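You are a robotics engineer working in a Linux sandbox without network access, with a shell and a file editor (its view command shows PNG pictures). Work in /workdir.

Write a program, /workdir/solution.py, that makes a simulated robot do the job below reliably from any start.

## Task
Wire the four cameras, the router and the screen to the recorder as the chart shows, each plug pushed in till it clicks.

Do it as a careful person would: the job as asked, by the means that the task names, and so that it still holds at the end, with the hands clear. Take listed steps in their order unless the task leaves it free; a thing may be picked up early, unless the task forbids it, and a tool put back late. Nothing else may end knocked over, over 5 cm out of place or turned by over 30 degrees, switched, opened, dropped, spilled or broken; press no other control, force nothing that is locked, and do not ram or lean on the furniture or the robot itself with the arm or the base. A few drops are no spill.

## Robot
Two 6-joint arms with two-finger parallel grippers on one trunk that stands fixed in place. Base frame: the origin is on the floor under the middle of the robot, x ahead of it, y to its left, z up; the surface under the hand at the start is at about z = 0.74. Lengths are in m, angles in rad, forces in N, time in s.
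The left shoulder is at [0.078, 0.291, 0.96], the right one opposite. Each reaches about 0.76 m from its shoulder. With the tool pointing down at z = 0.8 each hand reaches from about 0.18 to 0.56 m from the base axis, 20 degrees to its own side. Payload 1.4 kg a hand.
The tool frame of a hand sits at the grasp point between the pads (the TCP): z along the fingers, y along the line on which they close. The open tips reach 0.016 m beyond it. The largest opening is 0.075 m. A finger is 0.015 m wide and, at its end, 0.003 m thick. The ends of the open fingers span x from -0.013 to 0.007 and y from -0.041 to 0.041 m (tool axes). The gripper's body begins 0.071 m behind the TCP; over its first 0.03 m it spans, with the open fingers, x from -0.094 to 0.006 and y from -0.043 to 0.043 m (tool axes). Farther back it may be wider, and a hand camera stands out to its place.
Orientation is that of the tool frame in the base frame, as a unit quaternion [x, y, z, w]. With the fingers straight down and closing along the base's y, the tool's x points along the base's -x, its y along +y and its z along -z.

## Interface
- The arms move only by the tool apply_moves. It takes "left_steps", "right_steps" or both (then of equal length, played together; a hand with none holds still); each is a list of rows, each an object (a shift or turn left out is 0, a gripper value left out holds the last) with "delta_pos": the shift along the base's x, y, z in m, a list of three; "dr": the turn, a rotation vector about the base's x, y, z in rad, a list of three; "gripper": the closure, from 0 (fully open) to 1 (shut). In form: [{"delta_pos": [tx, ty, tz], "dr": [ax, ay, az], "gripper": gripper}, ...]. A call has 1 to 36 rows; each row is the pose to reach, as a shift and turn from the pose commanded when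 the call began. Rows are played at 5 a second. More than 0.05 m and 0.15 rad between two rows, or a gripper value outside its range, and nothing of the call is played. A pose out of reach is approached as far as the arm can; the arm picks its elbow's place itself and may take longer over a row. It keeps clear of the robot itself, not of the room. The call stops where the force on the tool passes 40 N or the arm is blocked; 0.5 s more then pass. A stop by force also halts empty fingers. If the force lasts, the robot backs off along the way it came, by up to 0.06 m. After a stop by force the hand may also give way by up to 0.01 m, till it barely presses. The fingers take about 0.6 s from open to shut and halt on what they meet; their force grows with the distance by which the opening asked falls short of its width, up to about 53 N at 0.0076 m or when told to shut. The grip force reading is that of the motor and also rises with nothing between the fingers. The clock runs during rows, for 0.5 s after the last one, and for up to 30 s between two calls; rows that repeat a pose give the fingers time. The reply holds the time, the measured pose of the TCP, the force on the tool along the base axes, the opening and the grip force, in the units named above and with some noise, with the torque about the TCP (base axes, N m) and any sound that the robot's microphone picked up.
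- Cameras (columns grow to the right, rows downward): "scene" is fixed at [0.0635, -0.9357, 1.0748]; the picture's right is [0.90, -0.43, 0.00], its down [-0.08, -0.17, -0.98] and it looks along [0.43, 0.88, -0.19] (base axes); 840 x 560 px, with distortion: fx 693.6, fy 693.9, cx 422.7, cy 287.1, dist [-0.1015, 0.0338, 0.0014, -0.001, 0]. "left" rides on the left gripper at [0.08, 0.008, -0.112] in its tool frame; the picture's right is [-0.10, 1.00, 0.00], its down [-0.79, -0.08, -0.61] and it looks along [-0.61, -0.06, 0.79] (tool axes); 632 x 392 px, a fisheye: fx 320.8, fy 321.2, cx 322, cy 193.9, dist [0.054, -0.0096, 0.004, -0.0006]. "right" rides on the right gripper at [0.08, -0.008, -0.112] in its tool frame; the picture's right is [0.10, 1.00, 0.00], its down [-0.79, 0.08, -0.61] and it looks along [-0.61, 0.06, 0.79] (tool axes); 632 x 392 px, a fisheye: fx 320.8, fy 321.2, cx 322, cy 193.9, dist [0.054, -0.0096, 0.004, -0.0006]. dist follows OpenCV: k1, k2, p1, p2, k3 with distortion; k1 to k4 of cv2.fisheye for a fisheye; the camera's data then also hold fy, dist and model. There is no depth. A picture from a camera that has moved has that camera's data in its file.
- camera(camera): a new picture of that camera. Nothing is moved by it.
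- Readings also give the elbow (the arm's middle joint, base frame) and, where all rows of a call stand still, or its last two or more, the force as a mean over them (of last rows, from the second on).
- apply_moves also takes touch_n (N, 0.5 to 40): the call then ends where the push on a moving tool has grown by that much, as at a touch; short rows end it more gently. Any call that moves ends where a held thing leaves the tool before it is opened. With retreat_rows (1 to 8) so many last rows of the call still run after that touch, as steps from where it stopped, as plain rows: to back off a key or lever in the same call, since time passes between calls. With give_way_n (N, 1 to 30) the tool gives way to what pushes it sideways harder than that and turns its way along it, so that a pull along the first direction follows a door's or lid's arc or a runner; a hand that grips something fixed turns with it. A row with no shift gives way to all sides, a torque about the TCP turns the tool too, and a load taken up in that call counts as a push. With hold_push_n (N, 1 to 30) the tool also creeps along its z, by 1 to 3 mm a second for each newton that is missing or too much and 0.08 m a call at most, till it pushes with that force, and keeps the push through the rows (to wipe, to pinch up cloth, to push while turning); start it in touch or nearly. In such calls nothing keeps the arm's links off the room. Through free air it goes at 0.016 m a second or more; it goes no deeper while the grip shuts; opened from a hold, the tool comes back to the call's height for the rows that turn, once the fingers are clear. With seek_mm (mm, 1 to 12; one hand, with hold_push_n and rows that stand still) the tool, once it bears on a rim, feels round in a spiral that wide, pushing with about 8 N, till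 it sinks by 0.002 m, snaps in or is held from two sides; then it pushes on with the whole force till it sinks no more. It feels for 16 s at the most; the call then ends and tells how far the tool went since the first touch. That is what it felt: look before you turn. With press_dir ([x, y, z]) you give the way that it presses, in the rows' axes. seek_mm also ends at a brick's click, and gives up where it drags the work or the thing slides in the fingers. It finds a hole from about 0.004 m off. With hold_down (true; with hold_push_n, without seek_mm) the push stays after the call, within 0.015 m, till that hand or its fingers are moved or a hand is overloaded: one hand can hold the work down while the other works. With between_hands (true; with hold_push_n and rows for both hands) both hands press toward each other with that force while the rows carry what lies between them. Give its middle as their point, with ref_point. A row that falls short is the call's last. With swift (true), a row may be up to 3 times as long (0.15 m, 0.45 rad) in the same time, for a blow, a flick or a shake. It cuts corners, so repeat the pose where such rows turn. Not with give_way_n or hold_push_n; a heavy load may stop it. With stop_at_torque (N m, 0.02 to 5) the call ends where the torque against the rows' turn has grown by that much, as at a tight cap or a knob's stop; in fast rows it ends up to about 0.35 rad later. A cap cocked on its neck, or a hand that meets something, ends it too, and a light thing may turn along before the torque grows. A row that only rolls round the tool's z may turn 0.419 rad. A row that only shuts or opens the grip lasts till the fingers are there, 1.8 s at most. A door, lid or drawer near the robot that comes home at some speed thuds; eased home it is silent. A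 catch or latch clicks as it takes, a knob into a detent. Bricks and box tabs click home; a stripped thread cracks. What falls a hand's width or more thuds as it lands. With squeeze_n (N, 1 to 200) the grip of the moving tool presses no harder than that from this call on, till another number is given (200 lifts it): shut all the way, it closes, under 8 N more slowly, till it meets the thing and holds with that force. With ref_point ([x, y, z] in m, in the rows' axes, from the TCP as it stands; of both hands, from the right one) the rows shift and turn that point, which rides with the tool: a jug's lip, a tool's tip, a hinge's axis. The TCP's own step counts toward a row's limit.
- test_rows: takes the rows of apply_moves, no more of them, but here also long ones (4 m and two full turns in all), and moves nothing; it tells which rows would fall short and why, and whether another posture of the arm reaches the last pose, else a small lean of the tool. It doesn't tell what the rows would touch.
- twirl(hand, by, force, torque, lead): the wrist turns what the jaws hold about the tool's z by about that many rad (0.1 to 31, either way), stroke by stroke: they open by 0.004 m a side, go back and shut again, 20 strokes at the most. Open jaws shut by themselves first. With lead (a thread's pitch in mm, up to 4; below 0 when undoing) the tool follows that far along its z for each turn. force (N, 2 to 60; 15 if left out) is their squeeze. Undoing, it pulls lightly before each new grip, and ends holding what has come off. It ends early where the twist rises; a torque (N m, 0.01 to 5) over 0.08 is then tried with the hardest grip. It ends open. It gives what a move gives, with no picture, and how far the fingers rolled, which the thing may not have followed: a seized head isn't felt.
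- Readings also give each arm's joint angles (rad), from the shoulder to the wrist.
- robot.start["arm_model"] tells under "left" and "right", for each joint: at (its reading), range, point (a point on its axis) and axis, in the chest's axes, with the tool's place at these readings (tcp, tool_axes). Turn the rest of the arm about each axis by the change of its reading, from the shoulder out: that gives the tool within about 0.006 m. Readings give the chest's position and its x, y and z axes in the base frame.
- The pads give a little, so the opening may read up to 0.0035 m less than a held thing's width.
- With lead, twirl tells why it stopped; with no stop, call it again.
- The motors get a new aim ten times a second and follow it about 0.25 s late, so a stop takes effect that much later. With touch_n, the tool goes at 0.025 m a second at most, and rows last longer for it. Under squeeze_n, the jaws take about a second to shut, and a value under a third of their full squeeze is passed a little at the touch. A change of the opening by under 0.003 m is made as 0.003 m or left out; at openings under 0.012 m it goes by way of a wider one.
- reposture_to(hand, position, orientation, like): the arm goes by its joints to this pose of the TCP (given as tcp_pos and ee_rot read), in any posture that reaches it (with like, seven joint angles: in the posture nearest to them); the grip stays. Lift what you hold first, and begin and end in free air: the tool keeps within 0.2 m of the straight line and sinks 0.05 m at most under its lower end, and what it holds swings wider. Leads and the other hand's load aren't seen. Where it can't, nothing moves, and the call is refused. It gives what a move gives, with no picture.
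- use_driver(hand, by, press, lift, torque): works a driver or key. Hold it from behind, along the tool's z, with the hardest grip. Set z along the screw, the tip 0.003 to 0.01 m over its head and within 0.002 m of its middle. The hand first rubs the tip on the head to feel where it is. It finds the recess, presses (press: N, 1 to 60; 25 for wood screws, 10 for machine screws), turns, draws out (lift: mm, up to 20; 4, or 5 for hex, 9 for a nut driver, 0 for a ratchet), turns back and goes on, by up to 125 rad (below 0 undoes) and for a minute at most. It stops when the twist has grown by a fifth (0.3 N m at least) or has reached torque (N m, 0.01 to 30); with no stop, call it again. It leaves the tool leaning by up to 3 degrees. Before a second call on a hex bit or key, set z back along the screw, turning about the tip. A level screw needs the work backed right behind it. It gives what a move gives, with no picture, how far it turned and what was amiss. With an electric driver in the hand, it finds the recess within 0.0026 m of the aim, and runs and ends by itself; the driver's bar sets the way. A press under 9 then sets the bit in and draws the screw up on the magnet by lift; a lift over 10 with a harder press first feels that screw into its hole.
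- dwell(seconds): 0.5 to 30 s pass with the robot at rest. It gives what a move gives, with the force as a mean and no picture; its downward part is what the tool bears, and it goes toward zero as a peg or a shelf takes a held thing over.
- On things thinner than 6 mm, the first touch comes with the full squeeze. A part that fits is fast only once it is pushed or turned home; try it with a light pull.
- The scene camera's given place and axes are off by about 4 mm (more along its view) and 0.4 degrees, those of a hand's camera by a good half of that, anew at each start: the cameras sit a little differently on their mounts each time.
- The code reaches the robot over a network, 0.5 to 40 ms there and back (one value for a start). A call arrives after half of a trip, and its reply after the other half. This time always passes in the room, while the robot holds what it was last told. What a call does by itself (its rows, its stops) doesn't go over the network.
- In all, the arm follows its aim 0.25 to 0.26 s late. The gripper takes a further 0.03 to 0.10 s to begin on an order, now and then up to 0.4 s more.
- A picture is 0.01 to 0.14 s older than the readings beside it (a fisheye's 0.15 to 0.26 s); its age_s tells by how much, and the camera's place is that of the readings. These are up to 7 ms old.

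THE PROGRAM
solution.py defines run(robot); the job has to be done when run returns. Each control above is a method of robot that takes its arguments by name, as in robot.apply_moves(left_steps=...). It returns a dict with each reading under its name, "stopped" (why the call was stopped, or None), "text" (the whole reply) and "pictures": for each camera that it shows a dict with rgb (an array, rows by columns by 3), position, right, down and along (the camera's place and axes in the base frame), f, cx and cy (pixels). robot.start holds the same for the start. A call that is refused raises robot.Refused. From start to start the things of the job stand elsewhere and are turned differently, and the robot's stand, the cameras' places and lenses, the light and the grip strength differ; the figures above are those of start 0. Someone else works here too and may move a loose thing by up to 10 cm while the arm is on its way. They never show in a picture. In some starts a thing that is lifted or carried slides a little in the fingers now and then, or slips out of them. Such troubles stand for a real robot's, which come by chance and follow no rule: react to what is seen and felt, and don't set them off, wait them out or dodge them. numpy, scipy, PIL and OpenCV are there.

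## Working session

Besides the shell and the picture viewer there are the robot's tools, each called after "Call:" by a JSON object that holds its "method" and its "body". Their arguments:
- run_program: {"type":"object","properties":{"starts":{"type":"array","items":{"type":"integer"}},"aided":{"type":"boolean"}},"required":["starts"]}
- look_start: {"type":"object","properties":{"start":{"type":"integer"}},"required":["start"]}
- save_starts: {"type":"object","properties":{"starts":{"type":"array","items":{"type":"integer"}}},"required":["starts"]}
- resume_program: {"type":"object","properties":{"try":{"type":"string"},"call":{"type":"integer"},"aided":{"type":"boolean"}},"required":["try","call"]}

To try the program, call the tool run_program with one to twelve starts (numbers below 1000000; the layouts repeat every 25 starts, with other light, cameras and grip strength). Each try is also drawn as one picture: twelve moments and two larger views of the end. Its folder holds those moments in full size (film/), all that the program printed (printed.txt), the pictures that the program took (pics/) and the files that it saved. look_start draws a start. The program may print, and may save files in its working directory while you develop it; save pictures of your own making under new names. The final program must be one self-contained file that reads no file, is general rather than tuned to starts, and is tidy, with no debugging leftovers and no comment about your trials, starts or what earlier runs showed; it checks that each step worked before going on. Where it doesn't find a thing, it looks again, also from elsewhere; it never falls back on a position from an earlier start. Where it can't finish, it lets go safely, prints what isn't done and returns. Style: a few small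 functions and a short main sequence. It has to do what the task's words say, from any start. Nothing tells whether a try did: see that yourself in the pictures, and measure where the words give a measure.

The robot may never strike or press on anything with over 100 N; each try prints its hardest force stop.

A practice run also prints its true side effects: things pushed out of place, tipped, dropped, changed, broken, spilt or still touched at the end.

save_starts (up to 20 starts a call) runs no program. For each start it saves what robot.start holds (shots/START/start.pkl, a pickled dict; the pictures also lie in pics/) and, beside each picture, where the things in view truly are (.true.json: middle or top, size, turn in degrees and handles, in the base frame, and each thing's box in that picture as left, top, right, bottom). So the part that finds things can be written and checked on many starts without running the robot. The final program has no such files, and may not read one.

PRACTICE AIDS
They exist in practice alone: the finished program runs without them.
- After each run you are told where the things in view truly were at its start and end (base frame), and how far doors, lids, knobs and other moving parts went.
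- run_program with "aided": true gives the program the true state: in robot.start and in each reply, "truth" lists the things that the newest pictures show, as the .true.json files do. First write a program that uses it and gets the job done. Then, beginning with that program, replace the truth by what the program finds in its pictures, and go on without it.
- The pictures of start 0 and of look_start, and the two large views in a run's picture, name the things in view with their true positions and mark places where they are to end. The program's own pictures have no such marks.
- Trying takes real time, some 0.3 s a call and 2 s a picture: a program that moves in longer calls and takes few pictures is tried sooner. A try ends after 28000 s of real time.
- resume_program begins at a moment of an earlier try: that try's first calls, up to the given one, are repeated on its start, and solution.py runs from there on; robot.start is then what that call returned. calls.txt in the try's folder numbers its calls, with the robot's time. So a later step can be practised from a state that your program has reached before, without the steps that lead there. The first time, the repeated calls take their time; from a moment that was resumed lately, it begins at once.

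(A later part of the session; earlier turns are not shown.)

View /workdir/tmp/b.png

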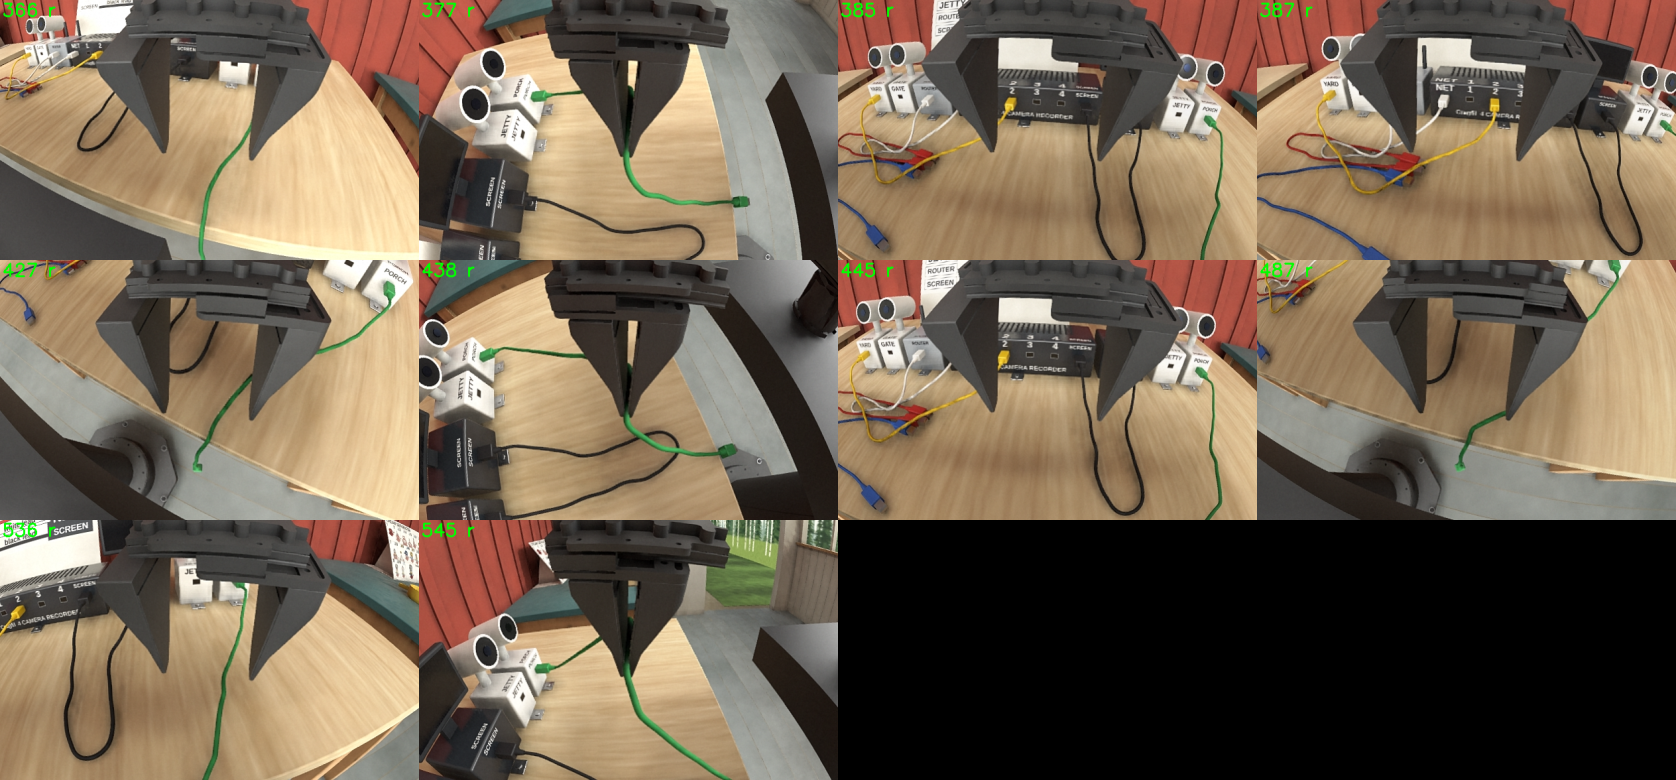

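View /workdir/runs/031_start115/film.png

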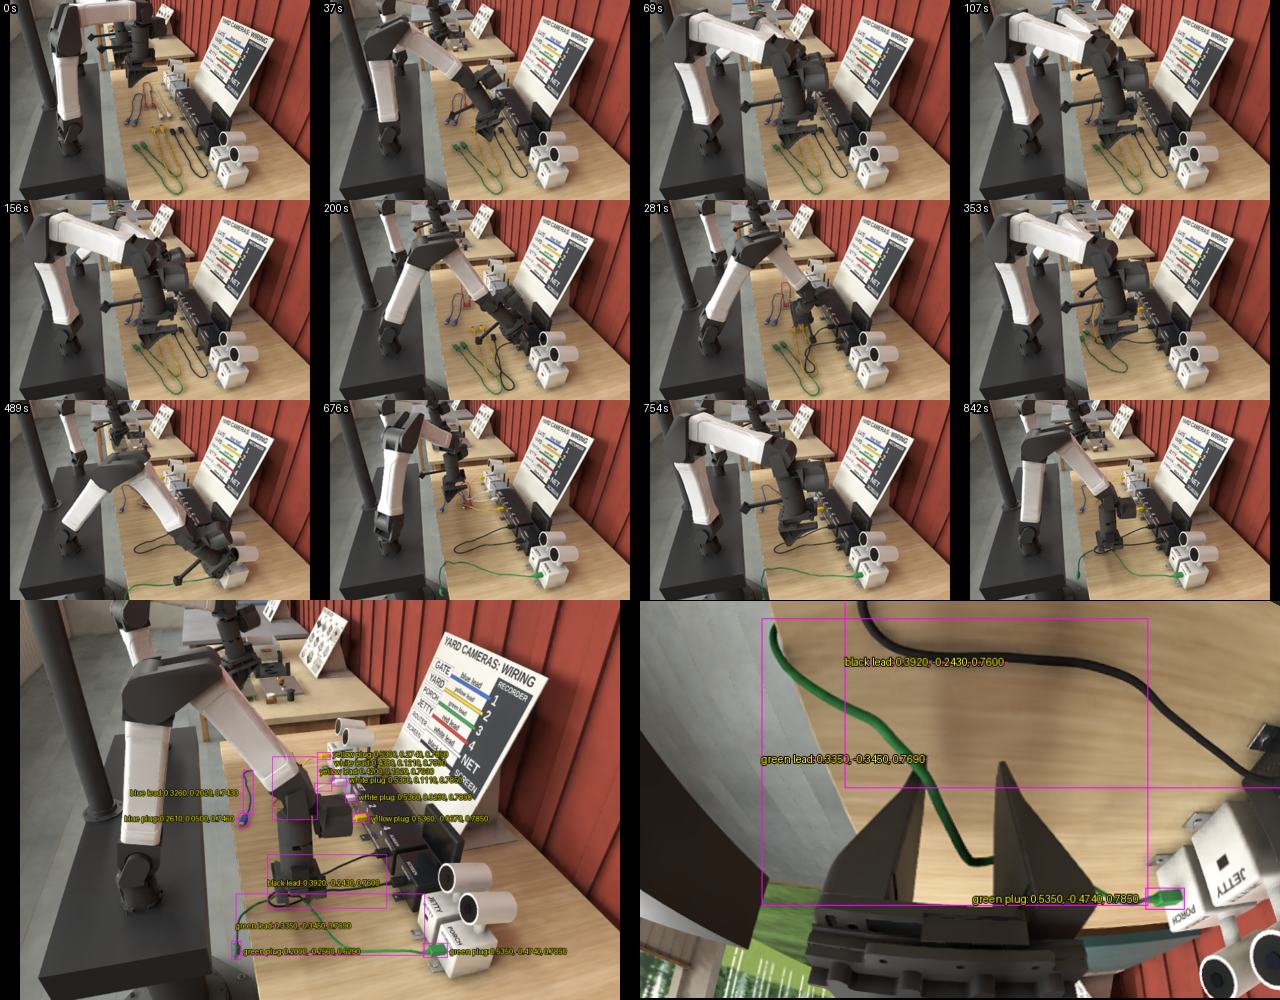

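```bash
cd /workdir && ls && sh build.sh && python3 smoke.py && wc -l core.py src/*.py && cat build.sh && cat stub.py
```

```text
__pycache__
all.sh
ba.py
base.py
build.sh
cam.py
core.py
dbg.py
dev.py
e.py
e1.py
e2.py
e3.py
ed.py
exp.py
exp1.py
exp2.py
exp3.py
exp4.py
exp5.py
exp6.py
fl.py
fs.py
hooks.py
hv.py
kin.py
kin2.py
kinfit.py
lay.py
lg.sh
marks.py
mont.py
o.sh
old
pics
plot.py
rd.py
runs
sc.py
seg.sh
shots
sm.sh
smoke.py
solution.py
src
src_014
src_016
src_018
src_027
src_030
start0
stub.py
t1.py
t10.py
t11.py
t12.py
t13.py
t14.py
t15.py
t16.py
t17.py
t18.py
t19.py
t19b.py
t2.py
t20.py
t21.py
t22.py
t23.py
t24.py
t25.py
t26.py
t27.py
t28.py
t3.py
t30.py
t31.py
t32.py
t33.py
t34.py
t35.py
t36.py
t37.py
t38.py
t39.py
t4.py
t40.py
t41.py
t42.py
t43.py
t44.py
t45.py
t5.py
t6.py
t7.py
t8.py
t9.py
tmp
tracer.py
tv.py
vw.py
  1872 core.py
   127 src/10_geometry.py
   161 src/20_view.py
   154 src/30_model.py
   244 src/40_plugs.py
   122 src/45_held.py
   298 src/50_arm.py
   443 src/60_pick.py
    81 src/65_regrip.py
   151 src/70_insert.py
    91 src/80_main.py
  3744 total
cat /workdir/src/*.py > /workdir/core.py
import sys; sys.path.insert(0,'/workdir')
import tracer
def run(robot): tracer.main(robot)smoke ok
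```

```bash
cd /workdir && cat src/10_geometry.py src/20_view.py src/30_model.py
```

```text
"""Wire four cameras, a router and a screen to a recorder.

Everything is planned in the bench frame: its origin lies on the table under the middle of the
recorder's front, x points into the devices, y to the left and z up.  Each arm learns where it
truly is in that frame from the labels and sockets that its hand camera sees.
"""
from collections import Counter
from dataclasses import dataclass, replace
from functools import cached_property, lru_cache
from itertools import combinations, pairwise, product

import cv2
import numpy as np
from scipy.ndimage import maximum_filter1d
from scipy.spatial import cKDTree
from scipy.spatial.transform import Rotation

# The chart: the colour of each lead, and the two sockets that it joins.  MONITOR is the screen's own socket.
# The leads are wired in this order: first those that lie under the sockets, then the one with the least slack.
CHART = {"white": ("ROUTER", "NET"), "black": ("MONITOR", "SCREEN"), "yellow": ("2", "YARD"),
         "green": ("PORCH", "3"), "red": ("4", "JETTY"), "blue": ("GATE", "1")}

# The row of devices: y of each socket, all at one height in the plane x = 0.
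SOCKET_Y = {"YARD": .3650, "GATE": .2899, "ROUTER": .2019, "NET": .1150, "1": .0690, "2": .0230,
            "3": -.0229, "4": -.0689, "SCREEN": -.1149, "MONITOR": -.2077, "JETTY": -.3094, "PORCH": -.3842}
SOCKET_Z = .045
TABLE_EDGE = -.32  # x of the near edge
CORD_LENGTH = .48
WIDE_OPEN = .075


# ---------------------------------------------------------------- geometry

def turn(vector):
    return cv2.Rodrigues(np.asarray(vector, float))[0]


def turn_vector(matrix):
    return Rotation.from_matrix(matrix).as_rotvec()


def unit(v):
    return v / (np.linalg.norm(v, axis=-1, keepdims=True) + 1e-12)


def wrap(angle):
    return (angle + np.pi) % (2 * np.pi) - np.pi


def excess(value, limit):
    return np.maximum(0, value - limit)


def flat(spots, z):
    """Points at this height, from x and y given as complex numbers."""
    return np.stack([spots.real, spots.imag, np.full(np.shape(spots), z)], axis=-1)


class Pose:
    """A rigid placement: position p and rotation matrix R."""

    def __init__(self, p=(0, 0, 0), R=np.eye(3)):
        self.p, self.R = np.array(p, float), R

    def __mul__(self, other):
        return Pose(self.p + self.R @ other.p, self.R @ other.R)

    def __call__(self, points):
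        return np.asarray(points) @ self.R.T + self.p

    def inverse(self):
        return Pose(-self.p @ self.R, self.R.T)

    def shifted(self, x=0., y=0., z=0.):
        return Pose(self.p + (x, y, z), self.R)

    def nudged(self, step):
        """This pose after a shift and a turn (six numbers) in its own axes."""
        return self * Pose(step[:3], turn(step[3:]))

    def step_to(self, other):
        between = self.inverse() * other
        return np.r_[between.p, turn_vector(between.R)]

    @property
    def spot(self):
        return complex(*self.p[:2])

    @property
    def heading(self):
        return np.arctan2(self.R[1, 0], self.R[0, 0])


def level(p, yaw=0.):
    return Pose(p, turn([0, 0, yaw]))


def tool_pose(p, yaw, tilt):
    """The fingers point down, then swing forward by tilt; forward is the direction yaw."""
    return Pose(p, turn([0, 0, yaw]) @ turn([0, np.pi - tilt, 0]))


def tool_yaw(tool):
    return np.arctan2(-tool.R[0, 1], tool.R[1, 1])


def slopes(function, x, h=1e-5):
    """The value of a vector function and its Jacobian."""
    value = function(x)
    return value, np.stack([(function(x + h * e) - value) / h for e in np.eye(len(x))], axis=1)


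def robust_fit(misfit, x, information, rounds=6):
    """Minimise misfit (in standard deviations) with a Gaussian prior about zero; outliers fade."""
    for k in range(rounds):
        e, J = slopes(misfit, x)
        scale = max(2., 1.5 * np.median(abs(e))) if k < rounds - 2 else 2.
        w = 1 / (1 + (e / scale) ** 2)
        known = J.T @ (J * w[:, None]) + information
        x = x - np.linalg.solve(known, J.T @ (w * e) + information @ x)
    return x, np.linalg.inv(known)


def peak_offset(a, b, c):
    return (a - c) / (2 * (a - 2 * b + c) - 1e-9)


# ---------------------------------------------------------------- pictures

def finger_corners(side, opening):
    """Corners of a hull round one finger (side is 1 or -1), in the tool frame."""
    hull = np.array([(.006, 0, .016), (.006, .003, .016), (-.003, 0, .016), (-.003, .003, .016),
                     (.003, 0, -.071), (.003, .026, -.056), (.003, .026, -.068), (-.07, 0, -.071)])
    return (hull + (0, opening / 2, 0)) * (1, side, 1)


class View:
    """A picture of a hand camera with its lens and its place in the bench frame."""

    def __init__(self, picture, pose, mount, opening):
        self.rgb = picture["rgb"]
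        self.focal = np.array([picture["f"], picture["fy"]])
        self.centre = np.array([picture["cx"], picture["cy"]])
        self.lens = np.array(picture["dist"], float)
        self.pose, self.mount, self.opening = pose, mount, opening
        self.marks, self.likenesses, self.leads = [], {}, {}

    def pixels(self, points, pose=None):
        pose = pose or self.pose
        v = (np.asarray(points) - pose.p) @ pose.R
        r = np.hypot(v[..., 0], v[..., 1]) + 1e-12
        a = np.arctan2(r, v[..., 2])
        bent = a * np.polyval(np.r_[self.lens[::-1], 1], a * a)
        return v[..., :2] * (bent / r)[..., None] * self.focal + self.centre

    def rays(self, pixels):
        v = (np.asarray(pixels) - self.centre) / self.focal
        a = bent = np.linalg.norm(v, axis=-1, keepdims=True) + 1e-12
        for _ in range(4):
            a = bent / np.polyval(np.r_[self.lens[::-1], 1], a * a)
        return np.concatenate([v / bent * np.sin(a), np.cos(a)], axis=-1) @ self.pose.R.T

    def at_height(self, pixels, z):
        rays = self.rays(pixels)
        return self.pose.p + rays * (z - self.pose.p[2]) / np.minimum(rays[..., 2:], -1e-3)

    @cached_property
    def grey(self):
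        return cv2.cvtColor(self.rgb, cv2.COLOR_RGB2GRAY).astype(np.float32)

    @cached_property
    def smooth(self):
        return cv2.GaussianBlur(self.rgb.astype(np.float32), (0, 0), .7)

    @cached_property
    def shades(self):
        return np.log(self.smooth + 10)

    @cached_property
    def clear(self):
        """1 where the camera looks past its own gripper, else 0."""
        mask = np.ones(self.rgb.shape[:2], np.uint8)
        body = [(x, y, z) for x in (-.094, -.04, .006) for y in np.linspace(-.046, .046, 5) for z in (-.069, -.11)]
        for part in (finger_corners(1, self.opening), finger_corners(-1, self.opening), body):
            cv2.fillConvexPoly(mask, cv2.convexHull(self.pixels(part, self.mount).round().astype(np.int32)), 0)
        return cv2.erode(mask, np.ones((7, 7), np.uint8)).astype(np.float32)


def sample(image, pixels):
    """The image's values at these pixels; zero outside it."""
    where = np.asarray(pixels, np.float32)
    values = cv2.remap(image, where.reshape(len(where), -1, 2), None, cv2.INTER_LINEAR)
    return values.reshape(where.shape[:-1] + image.shape[2:])


# ---------------------------------------------------------------- the fronts of the devices

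# Print on the fronts: text, y and z of its middle, width and height (mm); light ink 1, dark ink -1.
PRINT = [("YARD", 365.6, 65.05, 40, 10.6, -1), ("GATE", 290.1, 65.1, 40, 10.6, -1),
         ("ROUTER", 201.8, 65, 40, 7, -1), ("NET", 114.8, 65.2, 33, 11.6, 1), ("1", 68.9, 65.1, 8.5, 11.6, 1),
         ("2", 23.5, 65.15, 8.5, 11.6, 1), ("3", -22.6, 64.75, 8.7, 11.6, 1), ("4", -69.1, 64.75, 9.3, 11.6, 1),
         ("SCREEN", -114.4, 65.1, 40, 7, 1), ("SCREEN", -207.35, 65, 40, 7, 1),
         ("JETTY", -309.15, 65, 40, 9, -1), ("PORCH", -384, 65.05, 40, 8, -1), ("4", 43.3, 15.9, 7, 8.7, 1),
         ("CAMERA", 9, 16.2, 54.5, 8.7, 1), ("RECORDER", -57.9, 16.1, 71, 8.7, 1)]
# The typeface: blank before, width of and blank after each letter, in thousandths of its size.
LETTERS = dict(A=(25, 672, 25), C=(41, 651, 30), D=(67, 613, 42), E=(67, 561, 39), G=(41, 681, 56),
               H=(67, 588, 67), J=(15, 475, 66), M=(67, 699, 67), N=(67, 588, 67), O=(41, 695, 42),
               P=(67, 566, 34), R=(67, 635, 20), S=(29, 599, 39), T=(11, 589, 11), U=(60, 601, 61),
               Y=(17, 633, 17))
DOTS = 8  # dots per millimetre in the drawings of the marks


def draw_letter(letter):
    sheet = np.zeros((160, 160), np.uint8)
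    cv2.putText(sheet, letter, (20, 110), cv2.FONT_HERSHEY_SIMPLEX, 3.4, 255, 15)
    if letter == "1":
        cv2.line(sheet, (38, 110), (76, 110), 255, 13)
    x, y, w, h = cv2.boundingRect(sheet)
    return sheet[y:y + h, x:x + w] / 255


def draw_word(text, width, height):
    ends = np.cumsum([LETTERS.get(letter, (40, 476, 40)) for letter in text]).reshape(-1, 3)[:, :2]
    ends = ((ends - ends.min()) / np.ptp(ends) * width * DOTS).round().astype(int)
    sheet = np.zeros((int(height * DOTS), ends.max()))
    for letter, (a, b) in zip(text, ends):
        sheet[:, a:b] = cv2.resize(draw_letter(letter), (b - a, len(sheet)), interpolation=cv2.INTER_AREA)
    return sheet


def draw_socket(name):
    width, height = (15.2, 5.8) if name in CHART["black"] else (13, 9.3)
    rim, hole = (-.3, -1) if name in ("YARD", "GATE", "ROUTER", "JETTY", "PORCH") else (.8, -.3)
    return np.pad(np.full((int(height * DOTS), int(width * DOTS)), float(hole)), 7, constant_values=rim)


def with_margin(sheet):
    spare = [int(np.ceil(n / DOTS / 2 + 2)) * 2 * DOTS - n for n in sheet.shape]
    return np.pad(sheet, [(n // 2, n - n // 2) for n in spare]).astype(np.float32)


@lru_cache(None)
def front_marks():
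    """Every label and socket, as its place in the bench frame and a drawing of it."""
    words = [((.0003, y / 1000, z / 1000), ink * draw_word(text, w, h)) for text, y, z, w, h, ink in PRINT]
    sockets = [((0, y, SOCKET_Z), draw_socket(name)) for name, y in SOCKET_Y.items()]
    return [(np.array(place), with_margin(sheet)) for place, sheet in words + sockets]


def match_mark(view, place, drawing, reach, grain):
    """Where on the front plane the view shows this mark, within reach (mm across and up), or None."""
    half = np.array(drawing.shape) / DOTS / 2000
    probe = view.pixels(place + [(0, 0, 0), (0, .001, 0), (0, 0, .001)])
    blur = np.linalg.norm(np.linalg.inv((probe[1:] - probe[0]).T), axis=1)
    if reach[0] < 20:
        area = [(0, a * half[1], b * half[0]) for a in np.linspace(-1, 1, 7) for b in (-1, 1)]
        if blur.max() > 2.6 or sample(view.clear, view.pixels(place + area)).min() < .5:
            return None
    blur = np.minimum(blur, 2) * DOTS * .9
    wanted = cv2.GaussianBlur(drawing, (0, 0), sigmaX=blur[0], sigmaY=blur[1], borderType=cv2.BORDER_REPLICATE)
    wanted = cv2.resize(wanted, None, fx=1 / DOTS / grain, fy=1 / DOTS / grain, interpolation=cv2.INTER_AREA)
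    spare = (np.array(reach) / grain).astype(int)
    y, z = np.meshgrid(*[((n - 1) / 2 - np.arange(n)) * grain / 1000 for n in wanted.shape[::-1] + 2 * spare])
    seen = sample(view.grey, view.pixels(place + np.dstack([0 * y, y, z])))
    score = cv2.matchTemplate(seen, wanted, cv2.TM_CCOEFF_NORMED)
    _, best, _, (i, j) = cv2.minMaxLoc(score)
    if best < .65 or not (0 < i < 2 * spare[0] and 0 < j < 2 * spare[1]):
        return None
    at = np.array([i + peak_offset(*score[j, i - 1:i + 2]), j + peak_offset(*score[j - 1:j + 2, i])])
    return place + np.r_[0, (spare - at) * grain / 1000]


def match_marks(view, reach, grain):
    """Marks that the view shows and that agree with one another: their places and their pixels."""
    pairs = [(place, match_mark(view, place, drawing, reach, grain)) for place, drawing in front_marks()]
    pairs = np.array([pair for pair in pairs if pair[1] is not None]).reshape(-1, 2, 3)
    if reach[0] > 5:
        a, b = (pairs[..., 1] + 1j * pairs[..., 2]).T
        agreed = np.zeros(len(a), bool)
        for i, j in combinations(range(len(a)), 2):
            stretch = (b[i] - b[j]) / (a[i] - a[j])
            near = abs(b[i] + stretch * (a - a[i]) - b) < .005
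            if abs(stretch - 1) < .2 and near.sum() > agreed.sum():
                agreed = near
        pairs = pairs[agreed]
    return pairs[:, 0], view.pixels(pairs[:, 1])


# ---------------------------------------------------------------- where an arm truly is

JOINTS = [0, 1, 3, 4, 5, 6]  # the readings that belong to moving joints


class ArmModel:
    """Kinematics of one arm and a running estimate of how the true arm departs from its readings."""

    OFFSET, BENCH, MOUNT, SAG, PLAY = slice(0, 6), slice(6, 12), slice(12, 18), 18, slice(19, 25)
    PLAY_SPREAD = np.array([.003, .002, .003, .004, .004, .004])
    WAIST = Pose((.08, 0, .65))  # where the stand bends under a push
    STAND_EDGE = .151, .854      # x and z of the stand's upper front edge
    # Balls round the hand (middle in the tool frame, radius) that the robot keeps off itself.
    BALLS = np.array([(.086, 0, -.124, .028), (0, .016, 0, .026), (0, -.016, 0, .026),
                      (-.013, .021, -.056, .04), (-.013, -.021, -.056, .04), (-.07, 0, -.08, .06)])

    def __init__(self, start, side):
        model, picture = start["arm_model"][side], start["pictures"][side]
        chest = np.array(start["chest position"])
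        self.rest = np.array(model["at"])[JOINTS]
        self.limits = np.array(model["range"])[JOINTS].T
        self.points = np.array(model["point"])[JOINTS] + chest
        self.axes = unit(np.array(model["axis"])[JOINTS])
        self.rest_tool = Pose(chest + model["tcp"], turn(turn_vector(np.array(model["tool_axes"]).T)))
        camera = np.array([picture[axis] for axis in ("right", "down", "along")]).T
        self.q = np.array(start[side + "_joint angles"])[JOINTS]
        self.given_mount = self.read_tool(self.q).inverse() * Pose(picture["position"], turn(turn_vector(camera)))
        self.sway = Pose()
        self.state = np.zeros(25)
        self.state[self.OFFSET] = 0, .004, .012, 0, 0, 0
        self.state[self.BENCH] = .5, -.05, .74, 0, 0, 0
        self.state[self.SAG] = .04
        spread = np.r_[.008, .008, .012, .06, .03, .06, .1, .15, .006, .003, .003, .04,
                       [.0015] * 3, [.003] * 3, .02, self.PLAY_SPREAD]
        self.doubt = np.diag(spread ** 2)

    def links(self, q):
        """How each link has moved from rest at these joint angles."""
        moved, result = Pose(), []
        for point, axis, angle in zip(self.points, self.axes, q - self.rest):
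            R = turn(axis * angle)
            moved = moved * Pose(point - R @ point, R)
            result.append(moved)
        return result

    def read_tool(self, q):
        """The tool in the base frame, as the robot itself reckons it."""
        return self.links(q)[-1] * self.rest_tool

    def bench(self, state=None):
        return self.sway.nudged((self.state if state is None else state)[self.BENCH])

    def mount(self, state=None):
        return self.given_mount.nudged((self.state if state is None else state)[self.MOUNT])

    def true_angles(self, q, state):
        angles = q + state[self.OFFSET] + state[self.PLAY]
        angles[1] += state[self.SAG] * (.26 * np.sin(q[1]) + .25 * np.sin(q[1] + q[2]) - .35)
        return angles

    def tool(self, q, state=None):
        """The true tool in the bench frame."""
        state = self.state if state is None else state
        return self.bench(state).inverse() * self.read_tool(self.true_angles(q, state))

    def camera(self, state=None):
        return self.tool(self.q, state) * self.mount(state)

    def solve(self, tool, q=None):
        """Joint readings that put the true tool at this pose, or None."""
        goal = self.bench() * tool
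        if q is None:
            out = goal.p - self.points[0]
            bearing = np.arctan2(out[1], out[0])
            q = np.array([bearing, .7, 1.5, .5, 1.57, wrap(bearing - tool_yaw(goal))])
            q[[0, 5]] *= self.axes[0, 2]
        for _ in range(25):
            links = self.links(self.true_angles(q, self.state))
            now = links[-1] * self.rest_tool
            miss = np.r_[goal.p - now.p, cv2.Rodrigues(goal.R @ now.R.T)[0].ravel()]
            if abs(miss).max() < 3e-5:
                return q
            axes = np.array([link.R @ axis for link, axis in zip(links, self.axes)])
            arms = now.p - np.array([link(point) for link, point in zip(links, self.points)])
            J = np.vstack([np.cross(axes, arms).T, axes.T])
            step = np.linalg.solve(J.T @ J + 1e-6 * np.eye(6), J.T @ miss)
            q = q + step * min(1, .4 / abs(step).max())
        return None

    def body_gap(self, q):
        """How far the hand is from the stand and from its own upper arm, both as read and in truth."""
        links = self.links(q)
        tools = links[-1] * self.rest_tool, self.read_tool(self.true_angles(q, self.state))
        balls = np.array([tool(self.BALLS[:, :3]) for tool in tools])
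        upper_arm = links[1](np.linspace(*self.points[1:3], 14))
        to_arm = np.linalg.norm(balls[:, :, None] - upper_arm, axis=3).min(axis=2) - .048
        to_stand = np.linalg.norm(np.maximum(balls[..., ::2] - self.STAND_EDGE, 0), axis=2)
        return (np.minimum(to_arm, to_stand) - self.BALLS[:, 3]).min()

    def leeway(self, q):
        """How far (rad) these angles are from a joint limit, a straight elbow and the robot's body."""
        if q is None:
            return -1.
        return min((q - self.limits[0]).min(), (self.limits[1] - q).min(), q[2] - .45, 10 * self.body_gap(q))

    def moved_to(self, q, lean):
        """Take new readings and the stand's backward lean; what was known of a joint's play fades as it turns."""
        self.sway = self.WAIST * Pose(R=turn([0, lean, 0])) * self.WAIST.inverse()
        keep = np.ones(25)
        keep[self.PLAY] = .97 * np.exp(-abs(q - self.q) / .1)
        self.q, self.state = q, self.state * keep
        self.doubt = self.doubt * np.outer(keep, keep)
        self.doubt[self.PLAY, self.PLAY] += np.diag(self.PLAY_SPREAD ** 2 * (1 - keep[self.PLAY] ** 2))

    def learn(self, view, first=None):
        """Place the view by the marks in it and improve the estimate; first holds rough matches, if any."""
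        expected = self.camera()
        _, H = slopes(lambda state: expected.step_to(self.camera(state)), self.state)
        spread = H @ self.doubt @ H.T
        prior, step = np.linalg.inv(spread), np.zeros(6)
        stages = [(None, None, 2.)] * (first is not None) + [((10, 10), .5, .5), ((2, 2), .25, .15)]
        for reach, grain, noise in stages:
            places, pixels = match_marks(view, reach, grain) if reach else first
            if len(places) < 2:
                view.pose = expected
                return
            step, left = robust_fit(lambda s: (view.pixels(places, expected.nudged(s)) - pixels).ravel() / noise,
                                    step, prior, 6 if reach else 12)
            view.pose = expected.nudged(step)
        marks = places[np.linalg.norm(view.pixels(places) - pixels, axis=1) < .7]
        if len(marks) < 2 or (len(marks) < 6 and step @ prior @ step > 40):
            view.pose = expected
            return
        gain = self.doubt @ H.T @ prior
        self.doubt = self.doubt - gain @ (spread - left) @ gain.T
        for _ in range(3):
            self.state = self.state + gain @ (step - expected.step_to(self.camera()))
        view.mount, view.marks = self.mount(), marks

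    def find_bench(self, view):
        """Search the whole view for the row of devices; tell whether it was found."""
        saved = self.state.copy(), self.doubt.copy()
        trials = []
        for distance in np.arange(.40, .63, .03):
            self.state[self.BENCH.start] = distance
            view.pose = self.camera()
            trials.append((match_marks(view, (220, 50), 1), distance))
        first, self.state[self.BENCH.start] = max(trials, key=lambda trial: len(trial[0][0]))
        self.learn(view, first)
        if len(view.marks) < 8:
            self.state, self.doubt = saved
        return len(view.marks) >= 8
```

```bash
cd /workdir && cat src/40_plugs.py src/45_held.py
```

```text
# ---------------------------------------------------------------- plugs in pictures

@dataclass(frozen=True)
class Shape:
    """A plug about the middle of its body: x toward the nose, y across its wide face."""
    half: tuple          # half length, width and height of the body
    corner: float        # radius of the body's edges
    boot: tuple          # length of the conical boot, its radius at the body and at the cord
    nose: float          # length of the metal nose
    nose_top: float      # half its height


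NETWORK_PLUG = Shape((.014, .008, .0065), .002, (.012, .0051, .003), .013, .004)
SCREEN_PLUG = Shape((.014, .010, .0065), .002, (.012, .0051, .003), .010, .0023)
LYING_Z = .0065  # height of the middle of a plug that lies flat


def shape_of(colour):
    return SCREEN_PLUG if colour == "black" else NETWORK_PLUG


def outline(shape, eye):
    """Points on a plug's outline as seen from eye, their outward normals, and which lie on the boot."""
    core = np.array(shape.half) - shape.corner
    points, normals = [], []
    for along, (i, j) in enumerate([(1, 2), (0, 2), (0, 1)]):
        for a, b in product((-1, 1), repeat=2):
            if (a * eye[i] > core[i]) != (b * eye[j] > core[j]):
                edge = np.zeros((int(core[along] / .0006) + 1, 3))
                edge[:, along], edge[:, i], edge[:, j] = np.linspace(-1, 1, len(edge)), a, b
                normal = unit(np.cross(np.eye(3)[along], edge[0] * core - eye))
                normal *= np.sign(normal @ (edge[0] * core))
                points.append(edge * core + shape.corner * normal)
                normals.append(np.tile(normal, (len(edge), 1)))
    body = sum(map(len, points))
    share = np.linspace(.1, .95, 10)[:, None]
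    spine = (-shape.half[0] - share * shape.boot[0]) * (1, 0, 0)
    for side in (-1, 1):
        normal = side * unit(np.cross((1, 0, 0), eye))
        points.append(spine + (shape.boot[1] + share * (shape.boot[2] - shape.boot[1])) * normal)
        normals.append(np.tile(normal, (len(share), 1)))
    points, normals = np.vstack(points), np.vstack(normals)
    boot = np.arange(len(points)) >= body
    beside_body = ((points - eye) @ normals[:body].T).max(axis=1) > shape.corner + .001
    shown = ~boot | beside_body
    return points[shown], normals[shown], boot[shown]


def before_stem(eye, points):
    """Which of these points are seen against the plug's own boot or nose."""
    stem = np.array([(-.0165, .0045), (-.02, .004), (-.024, .0035), (.0185, .006), (.0215, .006)])
    offsets = np.cross(unit(points - eye)[:, None], stem[:, :1] * (1, 0, 0) - eye)
    return (np.linalg.norm(offsets, axis=2) < stem[:, 1]).any(axis=1)


def wood_colour(view):
    """The colour of the bare table in this view."""
    spots = [(x, y, 0) for x in np.arange(-.3, -.02, .01) for y in np.arange(-.45, .45, .01)]
    pixels = view.pixels(spots)
    colours = sample(view.smooth, pixels)[sample(view.clear, pixels) > .5]
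    return np.median(colours, axis=0) if len(colours) > 20 else np.array([190., 160, 120])


def paleness(r, g, b):
    """How far each pixel is on the way from the yellowish wood around it (0) to grey (1)."""
    pale = (b - g) / .3
    wood = ((abs(pale) < .45) & (abs(r - g) < .15) & (g > -.8)).astype(np.float32)
    around = [cv2.blur(cv2.blur(layer, (41, 41)), (41, 41)) for layer in (pale * wood, wood)]
    return pale - around[0] / (around[1] + .02)


def likeness(view, colour):
    """For each pixel, from 0 to 1, how much it looks like a lead of this colour."""
    if colour not in view.likenesses:
        wood = np.log(wood_colour(view) + 10).astype(np.float32)
        r, g, b = np.moveaxis(view.shades - wood, 2, 0)
        tint = wood[0] - wood[2]
        margins = {"blue": lambda: [(b - r - tint - .35) / .3, (b - g - .6 * tint - .1) / .2],
                   "green": lambda: [(g - r - .4 * tint - .2) / .25, (g - b + .6 * tint - .2) / .2],
                   "red": lambda: [(r - g - .5) / .3],
                   "yellow": lambda: [(g - b - .38) / .3, 1.8 - abs(r - g - .05) / .2, (g + 1) / .3],
                   "white": lambda: [(paleness(r, g, b) - .28) / .25, (b + .4) / .2, (r + .7) / .2, (.3 - r + g) / .1],
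                   "black": lambda: [(-r - .9) / .4, (-g - .8) / .4, (-b - .55) / .4, 2 - abs(r - g + .3 * tint) / .2]}
        view.likenesses[colour] = np.clip(.5 + np.min(margins[colour](), axis=0), 0, 1).astype(np.float32)
    return view.likenesses[colour]


def lead_mask(view, colour):
    """1 where a pixel belongs to a long stretch of this colour, rather than to a glint or a speck of shadow."""
    if colour not in view.leads:
        mask = (likeness(view, colour) * view.clear > .4).astype(np.uint8)
        if colour in ("white", "black"):  # the blurred rim of a blue or green lead looks grey
            mask &= cv2.dilate(likeness(view, "blue") + likeness(view, "green"), np.ones((5, 5))) < .7
        mask = cv2.morphologyEx(mask, cv2.MORPH_OPEN, np.ones((2, 2)))
        _, labels, boxes, _ = cv2.connectedComponentsWithStats(mask)
        view.leads[colour] = (mask * (np.hypot(*boxes[:, 2:4].T) > 35)[labels]).astype(np.float32)
    return view.leads[colour]


def covered(views, colours, points, unseen=.5):
    """For each point, whether a lead of these colours lies there in the newest view that shows it."""
    result = np.full(np.shape(points)[:-1], unseen)
    for view in views:
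        pixels = view.pixels(points)
        shown = (sample(view.clear, pixels) > .5) & (np.linalg.norm(points - view.pose.p, axis=-1) < .45)
        result = np.where(shown, np.max([sample(lead_mask(view, colour), pixels) for colour in colours], axis=0), result)
    return result


def find_edges(view, colour, pose, reach):
    """For points on the plug's expected outline, the nearby edges in the picture."""
    points, normals, _ = outline(shape_of(colour), pose.inverse()(view.pose.p))
    at = view.pixels(pose(points))
    out = unit(view.pixels(pose(points + 1e-4 * normals)) - at)
    offsets = np.arange(-reach - 2, reach + 2.1, .5)
    line = at[:, None] + offsets[:, None] * out[:, None]
    colours, like = sample(view.smooth, line), sample(likeness(view, colour), line)
    contrast = np.linalg.norm(colours[:, 6:-2] - colours[:, 2:-6], axis=2)
    drop = np.clip(like[:, :-8] - like[:, 8:], 0, 1)
    rows = np.arange(len(points))
    best = np.clip((contrast * np.minimum(drop, .4)).argmax(axis=1), 1, contrast.shape[1] - 2)
    before, peak, after = (contrast[rows, best + k] for k in (-1, 0, 1))
    found = at + (offsets[best + 4] + .5 * np.clip(peak_offset(before, peak, after), -1, 1))[:, None] * out
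    shown = sample(view.clear, at) > .5
    good = shown & (drop[rows, best] > .25) & (peak > 8) & (peak >= np.maximum(before, after))
    return points[good], found[good], out[good], shown.sum()


def fit_plug(views, colour, about, spread, reaches):
    """Fit the plug's outline to the views, near the pose about with this spread in its own axes.

    Returns its pose and the share of the outline that was found.
    """
    step, prior = np.zeros(6), np.diag(np.array(spread) ** -2.)
    for reach in reaches:
        edges = [(view, *find_edges(view, colour, about.nudged(step), reach)) for view in views]

        def misfit(s):
            trial = about.nudged(s)
            return np.concatenate([((view.pixels(trial(points)) - found) * out).sum(axis=1)
                                   for view, points, found, out, _ in edges])

        if len(misfit(step)) < 8:
            return about, 0.
        step, _ = robust_fit(lambda s: misfit(s) / (.2 + .15 * reach), step, prior, 4)
    return about.nudged(step), (abs(misfit(step)) < 1).sum() / sum(edge[-1] for edge in edges)


def nose_contrast(view, shape, pose, shifts):
    """From 0 to 1, how much the metal nose, whatever it mirrors, stands out from what is beside it."""
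    spine = np.array([(shape.half[0] + share * shape.nose, 0, .002) for share in (.55, .7, .85)])
    aside = .0105 * unit(np.cross((1, 0, 0), pose.inverse()(view.pose.p)))
    metal, *beside = (sample(view.shades, view.pixels(pose(spine + k * aside)) + shifts[:, None]) for k in (0, -1, 1))
    step = np.linalg.norm(beside - metal, axis=3).min(axis=0)
    return (step ** 2 / (step ** 2 + .02)).mean(axis=1)


def outline_contrast(view, colour, pose, shifts):
    """How well the colour fills the plug's outline, and no more, for each shift of it in the picture."""
    shape, eye = shape_of(colour), pose.inverse()(view.pose.p)
    points, normals, boot = outline(shape, eye)
    cord = [(-shape.half[0] - back, 0, 0) for back in (.004, .009, .014, .017, .02, .023)]
    ahead = [(shape.half[0] + front, 0, 0) for front in (.018, .021, .024)]
    inner, outer, behind, before = (sample(likeness(view, colour), view.pixels(pose(p)) + shifts[:, None])
                                    for p in (points - .0015 * normals, points + .002 * normals, cord, ahead))
    fill = inner - np.where(before_stem(eye, points + .002 * normals) & ~boot, .15, .9) * outer
    return .55 * fill[:, ~boot].mean(axis=1) + .18 * fill[:, boot].sum(axis=1) / max(boot.sum(), 1) \
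        + .17 * behind.mean(axis=1) - .12 * before.mean(axis=1) + .12 * nose_contrast(view, shape, pose, shifts)


@dataclass
class Sighting:
    pose: Pose
    quality: float
    view: View
    hidden: float = 0.  # length of the cord behind the plug that is out of sight or reach

    @property
    def lying(self):
        return level(self.pose.p, self.pose.heading)


def best_fills(view, colour, spot, yaws, steps):
    """For a plug that lies near this spot, and for each yaw: how well it can fit, and where."""
    scale = np.linalg.norm(spot - view.pose.p) / view.focal[0]
    shifts = np.array(list(product(steps / scale, repeat=2)))
    scores = np.array([outline_contrast(view, colour, level(spot, yaw), shifts) for yaw in yaws])
    return scores.max(axis=1), view.at_height(view.pixels(spot) + shifts[scores.argmax(axis=1)], LYING_Z)


def sight(view, colour, spot, yaw):
    """Fit a plug that lies about so."""
    yaws = yaw + np.linspace(-.16, .16, 5)
    scores, places = best_fills(view, colour, spot, yaws, np.linspace(-.004, .004, 9))
    guess = level(places[scores.argmax()], yaws[scores.argmax()])
    pose, found = fit_plug([view], colour, guess, (.005, .005, .0003, .05, .02, .2), (3, 2))
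    return Sighting(pose, (found + outline_contrast(view, colour, pose, np.zeros((1, 2)))[0]) / 2, view)


def spot_plugs(view, colour, near=None):
    """Loose plugs of this colour that the view shows on the table, the clearest first."""
    mask = (likeness(view, colour) * view.clear > .5).astype(np.uint8)
    thickness = cv2.distanceTransform(np.pad(cv2.medianBlur(mask, 3), 1), cv2.DIST_L2, 5)[1:-1, 1:-1]
    rows, columns = np.nonzero((thickness > 2.9) & (thickness >= cv2.dilate(thickness, np.ones((7, 7)))))
    spots = view.at_height(np.c_[columns, rows], LYING_Z)
    scale = np.linalg.norm(spots - view.pose.p, axis=1) / view.focal[0]
    radius = thickness[rows, columns] * scale
    on_table = (spots[:, 0] < -.005) & (spots[:, 0] > TABLE_EDGE) & (abs(spots[:, 1]) < .5)
    likely = on_table & (radius > .0042) & (radius < .015) & (scale < .0015)
    if near is not None:
        likely &= np.linalg.norm(spots - near, axis=1) < .035
    yaws = np.linspace(-np.pi, np.pi, 24, endpoint=False)
    tried, sightings = [], []
    for spot in spots[likely][np.argsort(-radius[likely])]:
        if len(tried) > 11 or any(np.linalg.norm(spot - other) < .012 for other in tried):
            continue
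        tried.append(spot)
        scores, places = best_fills(view, colour, spot, yaws, np.linspace(-.009, .009, 11))
        for i in (scores.argmax(), max((scores.argmax() + np.arange(11, 14)) % 24, key=lambda i: scores[i])):
            if scores[i] > max(.45, scores.max() - .15):
                sightings.append(sight(view, colour, places[i], yaws[i]))
    return distinct([s for s in sightings if s.quality > .55 and s.pose.p[0] + .02 * abs(s.pose.R[0, 0]) < -.003])


def distinct(sightings):
    kept = []
    for sighting in sorted(sightings, key=lambda s: -s.quality):
        if all(np.linalg.norm(sighting.pose.p - other.pose.p) > .014 for other in kept):
            kept.append(sighting)
    return kept


def cord_places(views, colour, sighting):
    """Places along a lying plug's cord, in the plug's frame, each with its distance along the cord."""
    plug, at, heading, bends = sighting.lying, -.026 - sighting.hidden, 0., np.linspace(-.5, .5, 21)
    for length in sighting.hidden + np.arange(.038, .24, .012):
        rays = at - np.outer(np.exp(1j * (heading + bends)), np.linspace(.003, .024, 8))
        like = covered(views, [colour], plug(flat(rays, -.003)), 0.).mean(axis=1)
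        if like.max() < .3:
            return
        heading += np.average(bends, weights=np.exp(15 * like - 3 * abs(bends)))
        at -= .012 * np.exp(1j * heading)
        yield level(flat(at, -.003), heading), length

# ---------------------------------------------------------------- a plug between the fingers
# Poses in this part are in the frame of the hand's own camera, where a held plug stands still.

REAR_EDGES = ["top", "bottom", "left", "right", "boot"]


@lru_cache(None)
def edges_from_behind(shape):
    """The edges of a held plug that its own hand's camera sees: for each, points and their normals."""
    x, y, z = shape.half
    across, up = np.linspace(-y + .0025, y - .0025, 14), np.linspace(-z + .002, z - .002, 10)
    along = np.linspace(-x + .004, x - .002, 12)
    rim = np.array([(0, np.sin(a), np.cos(a)) for a in np.linspace(-1.6, 1.6, 14)])
    edges = dict(top=([(-x + .0014, a, z - .0001) for a in across], (0, 0, 1)),
                 bottom=([(-x + .0008, a, -z + .0003) for a in 1.15 * across if abs(a) > .004], (0, 0, -1)),
                 left=([(-x + .002, y, a) for a in up], (0, 1, 0)),
                 right=([(-x + .002, -y, a) for a in up], (0, -1, 0)),
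                 boot=(rim * shape.boot[1] - (x, 0, 0), rim),
                 left_flank=([(a, y, z - .002) for a in along], (0, 1, 0)),
                 right_flank=([(a, -y, z - .002) for a in along], (0, -1, 0)),
                 front=([(x - .0014, a, z - .0001) for a in across], (0, 0, 1)),
                 tip=([(x + shape.nose, .8 * a, shape.nose_top) for a in across], (0, 0, 1)))
    return {name: (np.array(points), np.broadcast_to(normals, np.shape(points)))
            for name, (points, normals) in edges.items()}


def edge_pixels(view, plug, edge):
    """Where an edge lies in the picture, and the way out across it."""
    at = view.pixels(plug(edge[0]), Pose())
    return at, unit(view.pixels(plug(edge[0] + 1e-4 * edge[1]), Pose()) - at)


def edge_strength(views, plug, edge, shifts):
    """From 0 to 1, how plainly all views show one even edge there, for each shift of it in the picture."""
    at, out = edge_pixels(views[0], plug, edge)
    at = at + shifts[:, None]
    steps = np.array([sample(view.shades, at + out) - sample(view.shades, at - out) for view in views])
    steps = np.linalg.norm(np.median(steps, axis=2), axis=2)
    strengths = steps / (steps + .2)
    return (strengths.mean(axis=0) + strengths.min(axis=0)) / 2


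def colour_share(views, colour, pixels, shifts):
    return np.mean([sample(likeness(view, colour), pixels + shifts[:, None]) for view in views], axis=(0, 2))


def colour_drop(views, colour, plug, edge, shifts):
    """How much more of the colour lies just inside an edge than just outside it."""
    at, out = edge_pixels(views[0], plug, edge)
    return colour_share(views, colour, at - 3 * out, shifts) - colour_share(views, colour, at + 3 * out, shifts)


def rear_fits(views, colour, plug, reach, asides):
    """For shifts of a held plug up the picture: the best move, that move in pixels and how well the rear fits."""
    shape = shape_of(colour)
    edges, rear = edges_from_behind(shape), plug((-shape.half[0], 0, 0))
    ups = np.arange(-reach, reach, .0003)
    moves = np.array(list(product(ups, asides))) @ [unit(np.cross(rear, plug.R[:, 1])), plug.R[:, 1]]
    shifts = views[0].pixels(rear + moves, Pose()) - views[0].pixels(rear, Pose())
    face = [(-shape.half[0], a * (shape.half[1] - .002), b) for a in (-1, 1) for b in np.linspace(-.0045, .0045, 5)]
    score = .7 * np.mean([edge_strength(views, plug, edges[name], shifts) for name in REAR_EDGES], axis=0) \
        + .15 * colour_share(views, colour, views[0].pixels(plug(face), Pose()), shifts) \
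        + .15 * colour_drop(views, colour, plug, edges["bottom"], shifts)
    best = score.reshape(len(ups), -1).argmax(axis=1) + len(asides) * np.arange(len(ups))
    return moves[best], shifts[best], score[best]


def front_edges(shape, plug):
    """The body's front edge and, where it stands out beyond that, the end of the nose."""
    eye = plug.inverse().p
    slope = (eye[2] - shape.half[2]) / (shape.half[0] - eye[0])
    return ["front", "tip"] if shape.nose * slope - shape.half[2] + shape.nose_top > .0012 else ["front"]


def front_fits(views, colour, plug, shifts):
    edges = edges_from_behind(shape_of(colour))
    strengths = [edge_strength(views, plug, edges[name], shifts) for name in front_edges(shape_of(colour), plug)]
    return .85 * np.mean(strengths, axis=0) + .15 * colour_drop(views, colour, plug, edges["front"], shifts)


def tipped(plug, shape, pitch, yaw=0.):
    """A plug turned nose down, and to the left, about its rear face."""
    rear = Pose((-shape.half[0], 0, 0))
    return plug * rear * Pose(R=turn([0, pitch, yaw])) * rear.inverse()


def refine_held(views, colour, plug):
    """Fit the edges of a held plug finely; between the pads it can only shift and pitch."""
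    names = REAR_EDGES + ["left_flank", "right_flank"] + front_edges(shape_of(colour), plug)
    prior = np.diag(np.array((.0001, .002, .002, .004, .1, .004)) ** -2.)
    offsets = np.arange(-1.5, 1.6, .25)
    found = []
    for view, name in product(views, names):
        edge = edges_from_behind(shape_of(colour))[name]
        at, out = edge_pixels(view, plug, edge)
        line = sample(view.smooth, at[:, None] + np.arange(-2, 2.1, .25)[:, None] * out[:, None])
        steps = np.linalg.norm(line[:, 4:] - line[:, :-4], axis=2)
        best = steps.argmax(axis=1)
        good = (best > 0) & (best < len(offsets) - 1) & (steps.max(axis=1) > 6)
        found.append(np.c_[edge[0], at + offsets[best][:, None] * out, out][good])
    points, pixels, out = np.split(np.vstack(found), (3, 5), axis=1)

    def misfit(step):
        return ((views[0].pixels(plug.nudged(step)(points), Pose()) - pixels) * out).sum(axis=1) / .5

    return plug.nudged(robust_fit(misfit, np.zeros(6), prior)[0]) if len(points) else plug


def see_held(views, colour, expected, sideways=.0036):
    """The pose of a held plug, and from 0 to 1 how plainly the views show it."""
    shape = shape_of(colour)
    moves, shifts, rear = rear_fits(views, colour, expected, .012, np.arange(-sideways, sideways + .0001, .0004))
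    rear = rear * (rear >= maximum_filter1d(rear, 7))
    eye = expected.inverse().p - (-shape.half[0], 0, shape.half[2])
    pitches = np.arange(-.6, max(np.arctan2(eye[2], -eye[0]) - .07, 0), .01)
    front = np.array([front_fits(views, colour, tipped(expected, shape, pitch), shifts) for pitch in pitches])
    score = rear + .6 * front - .035 * np.log1p((pitches[:, None] / .08) ** 2)
    i, j = np.unravel_index(score.argmax(), score.shape)
    plug = tipped(expected, shape, pitches[i]).shifted(*moves[j])
    return refine_held(views, colour, plug), min(rear[j], front[i, j])
```

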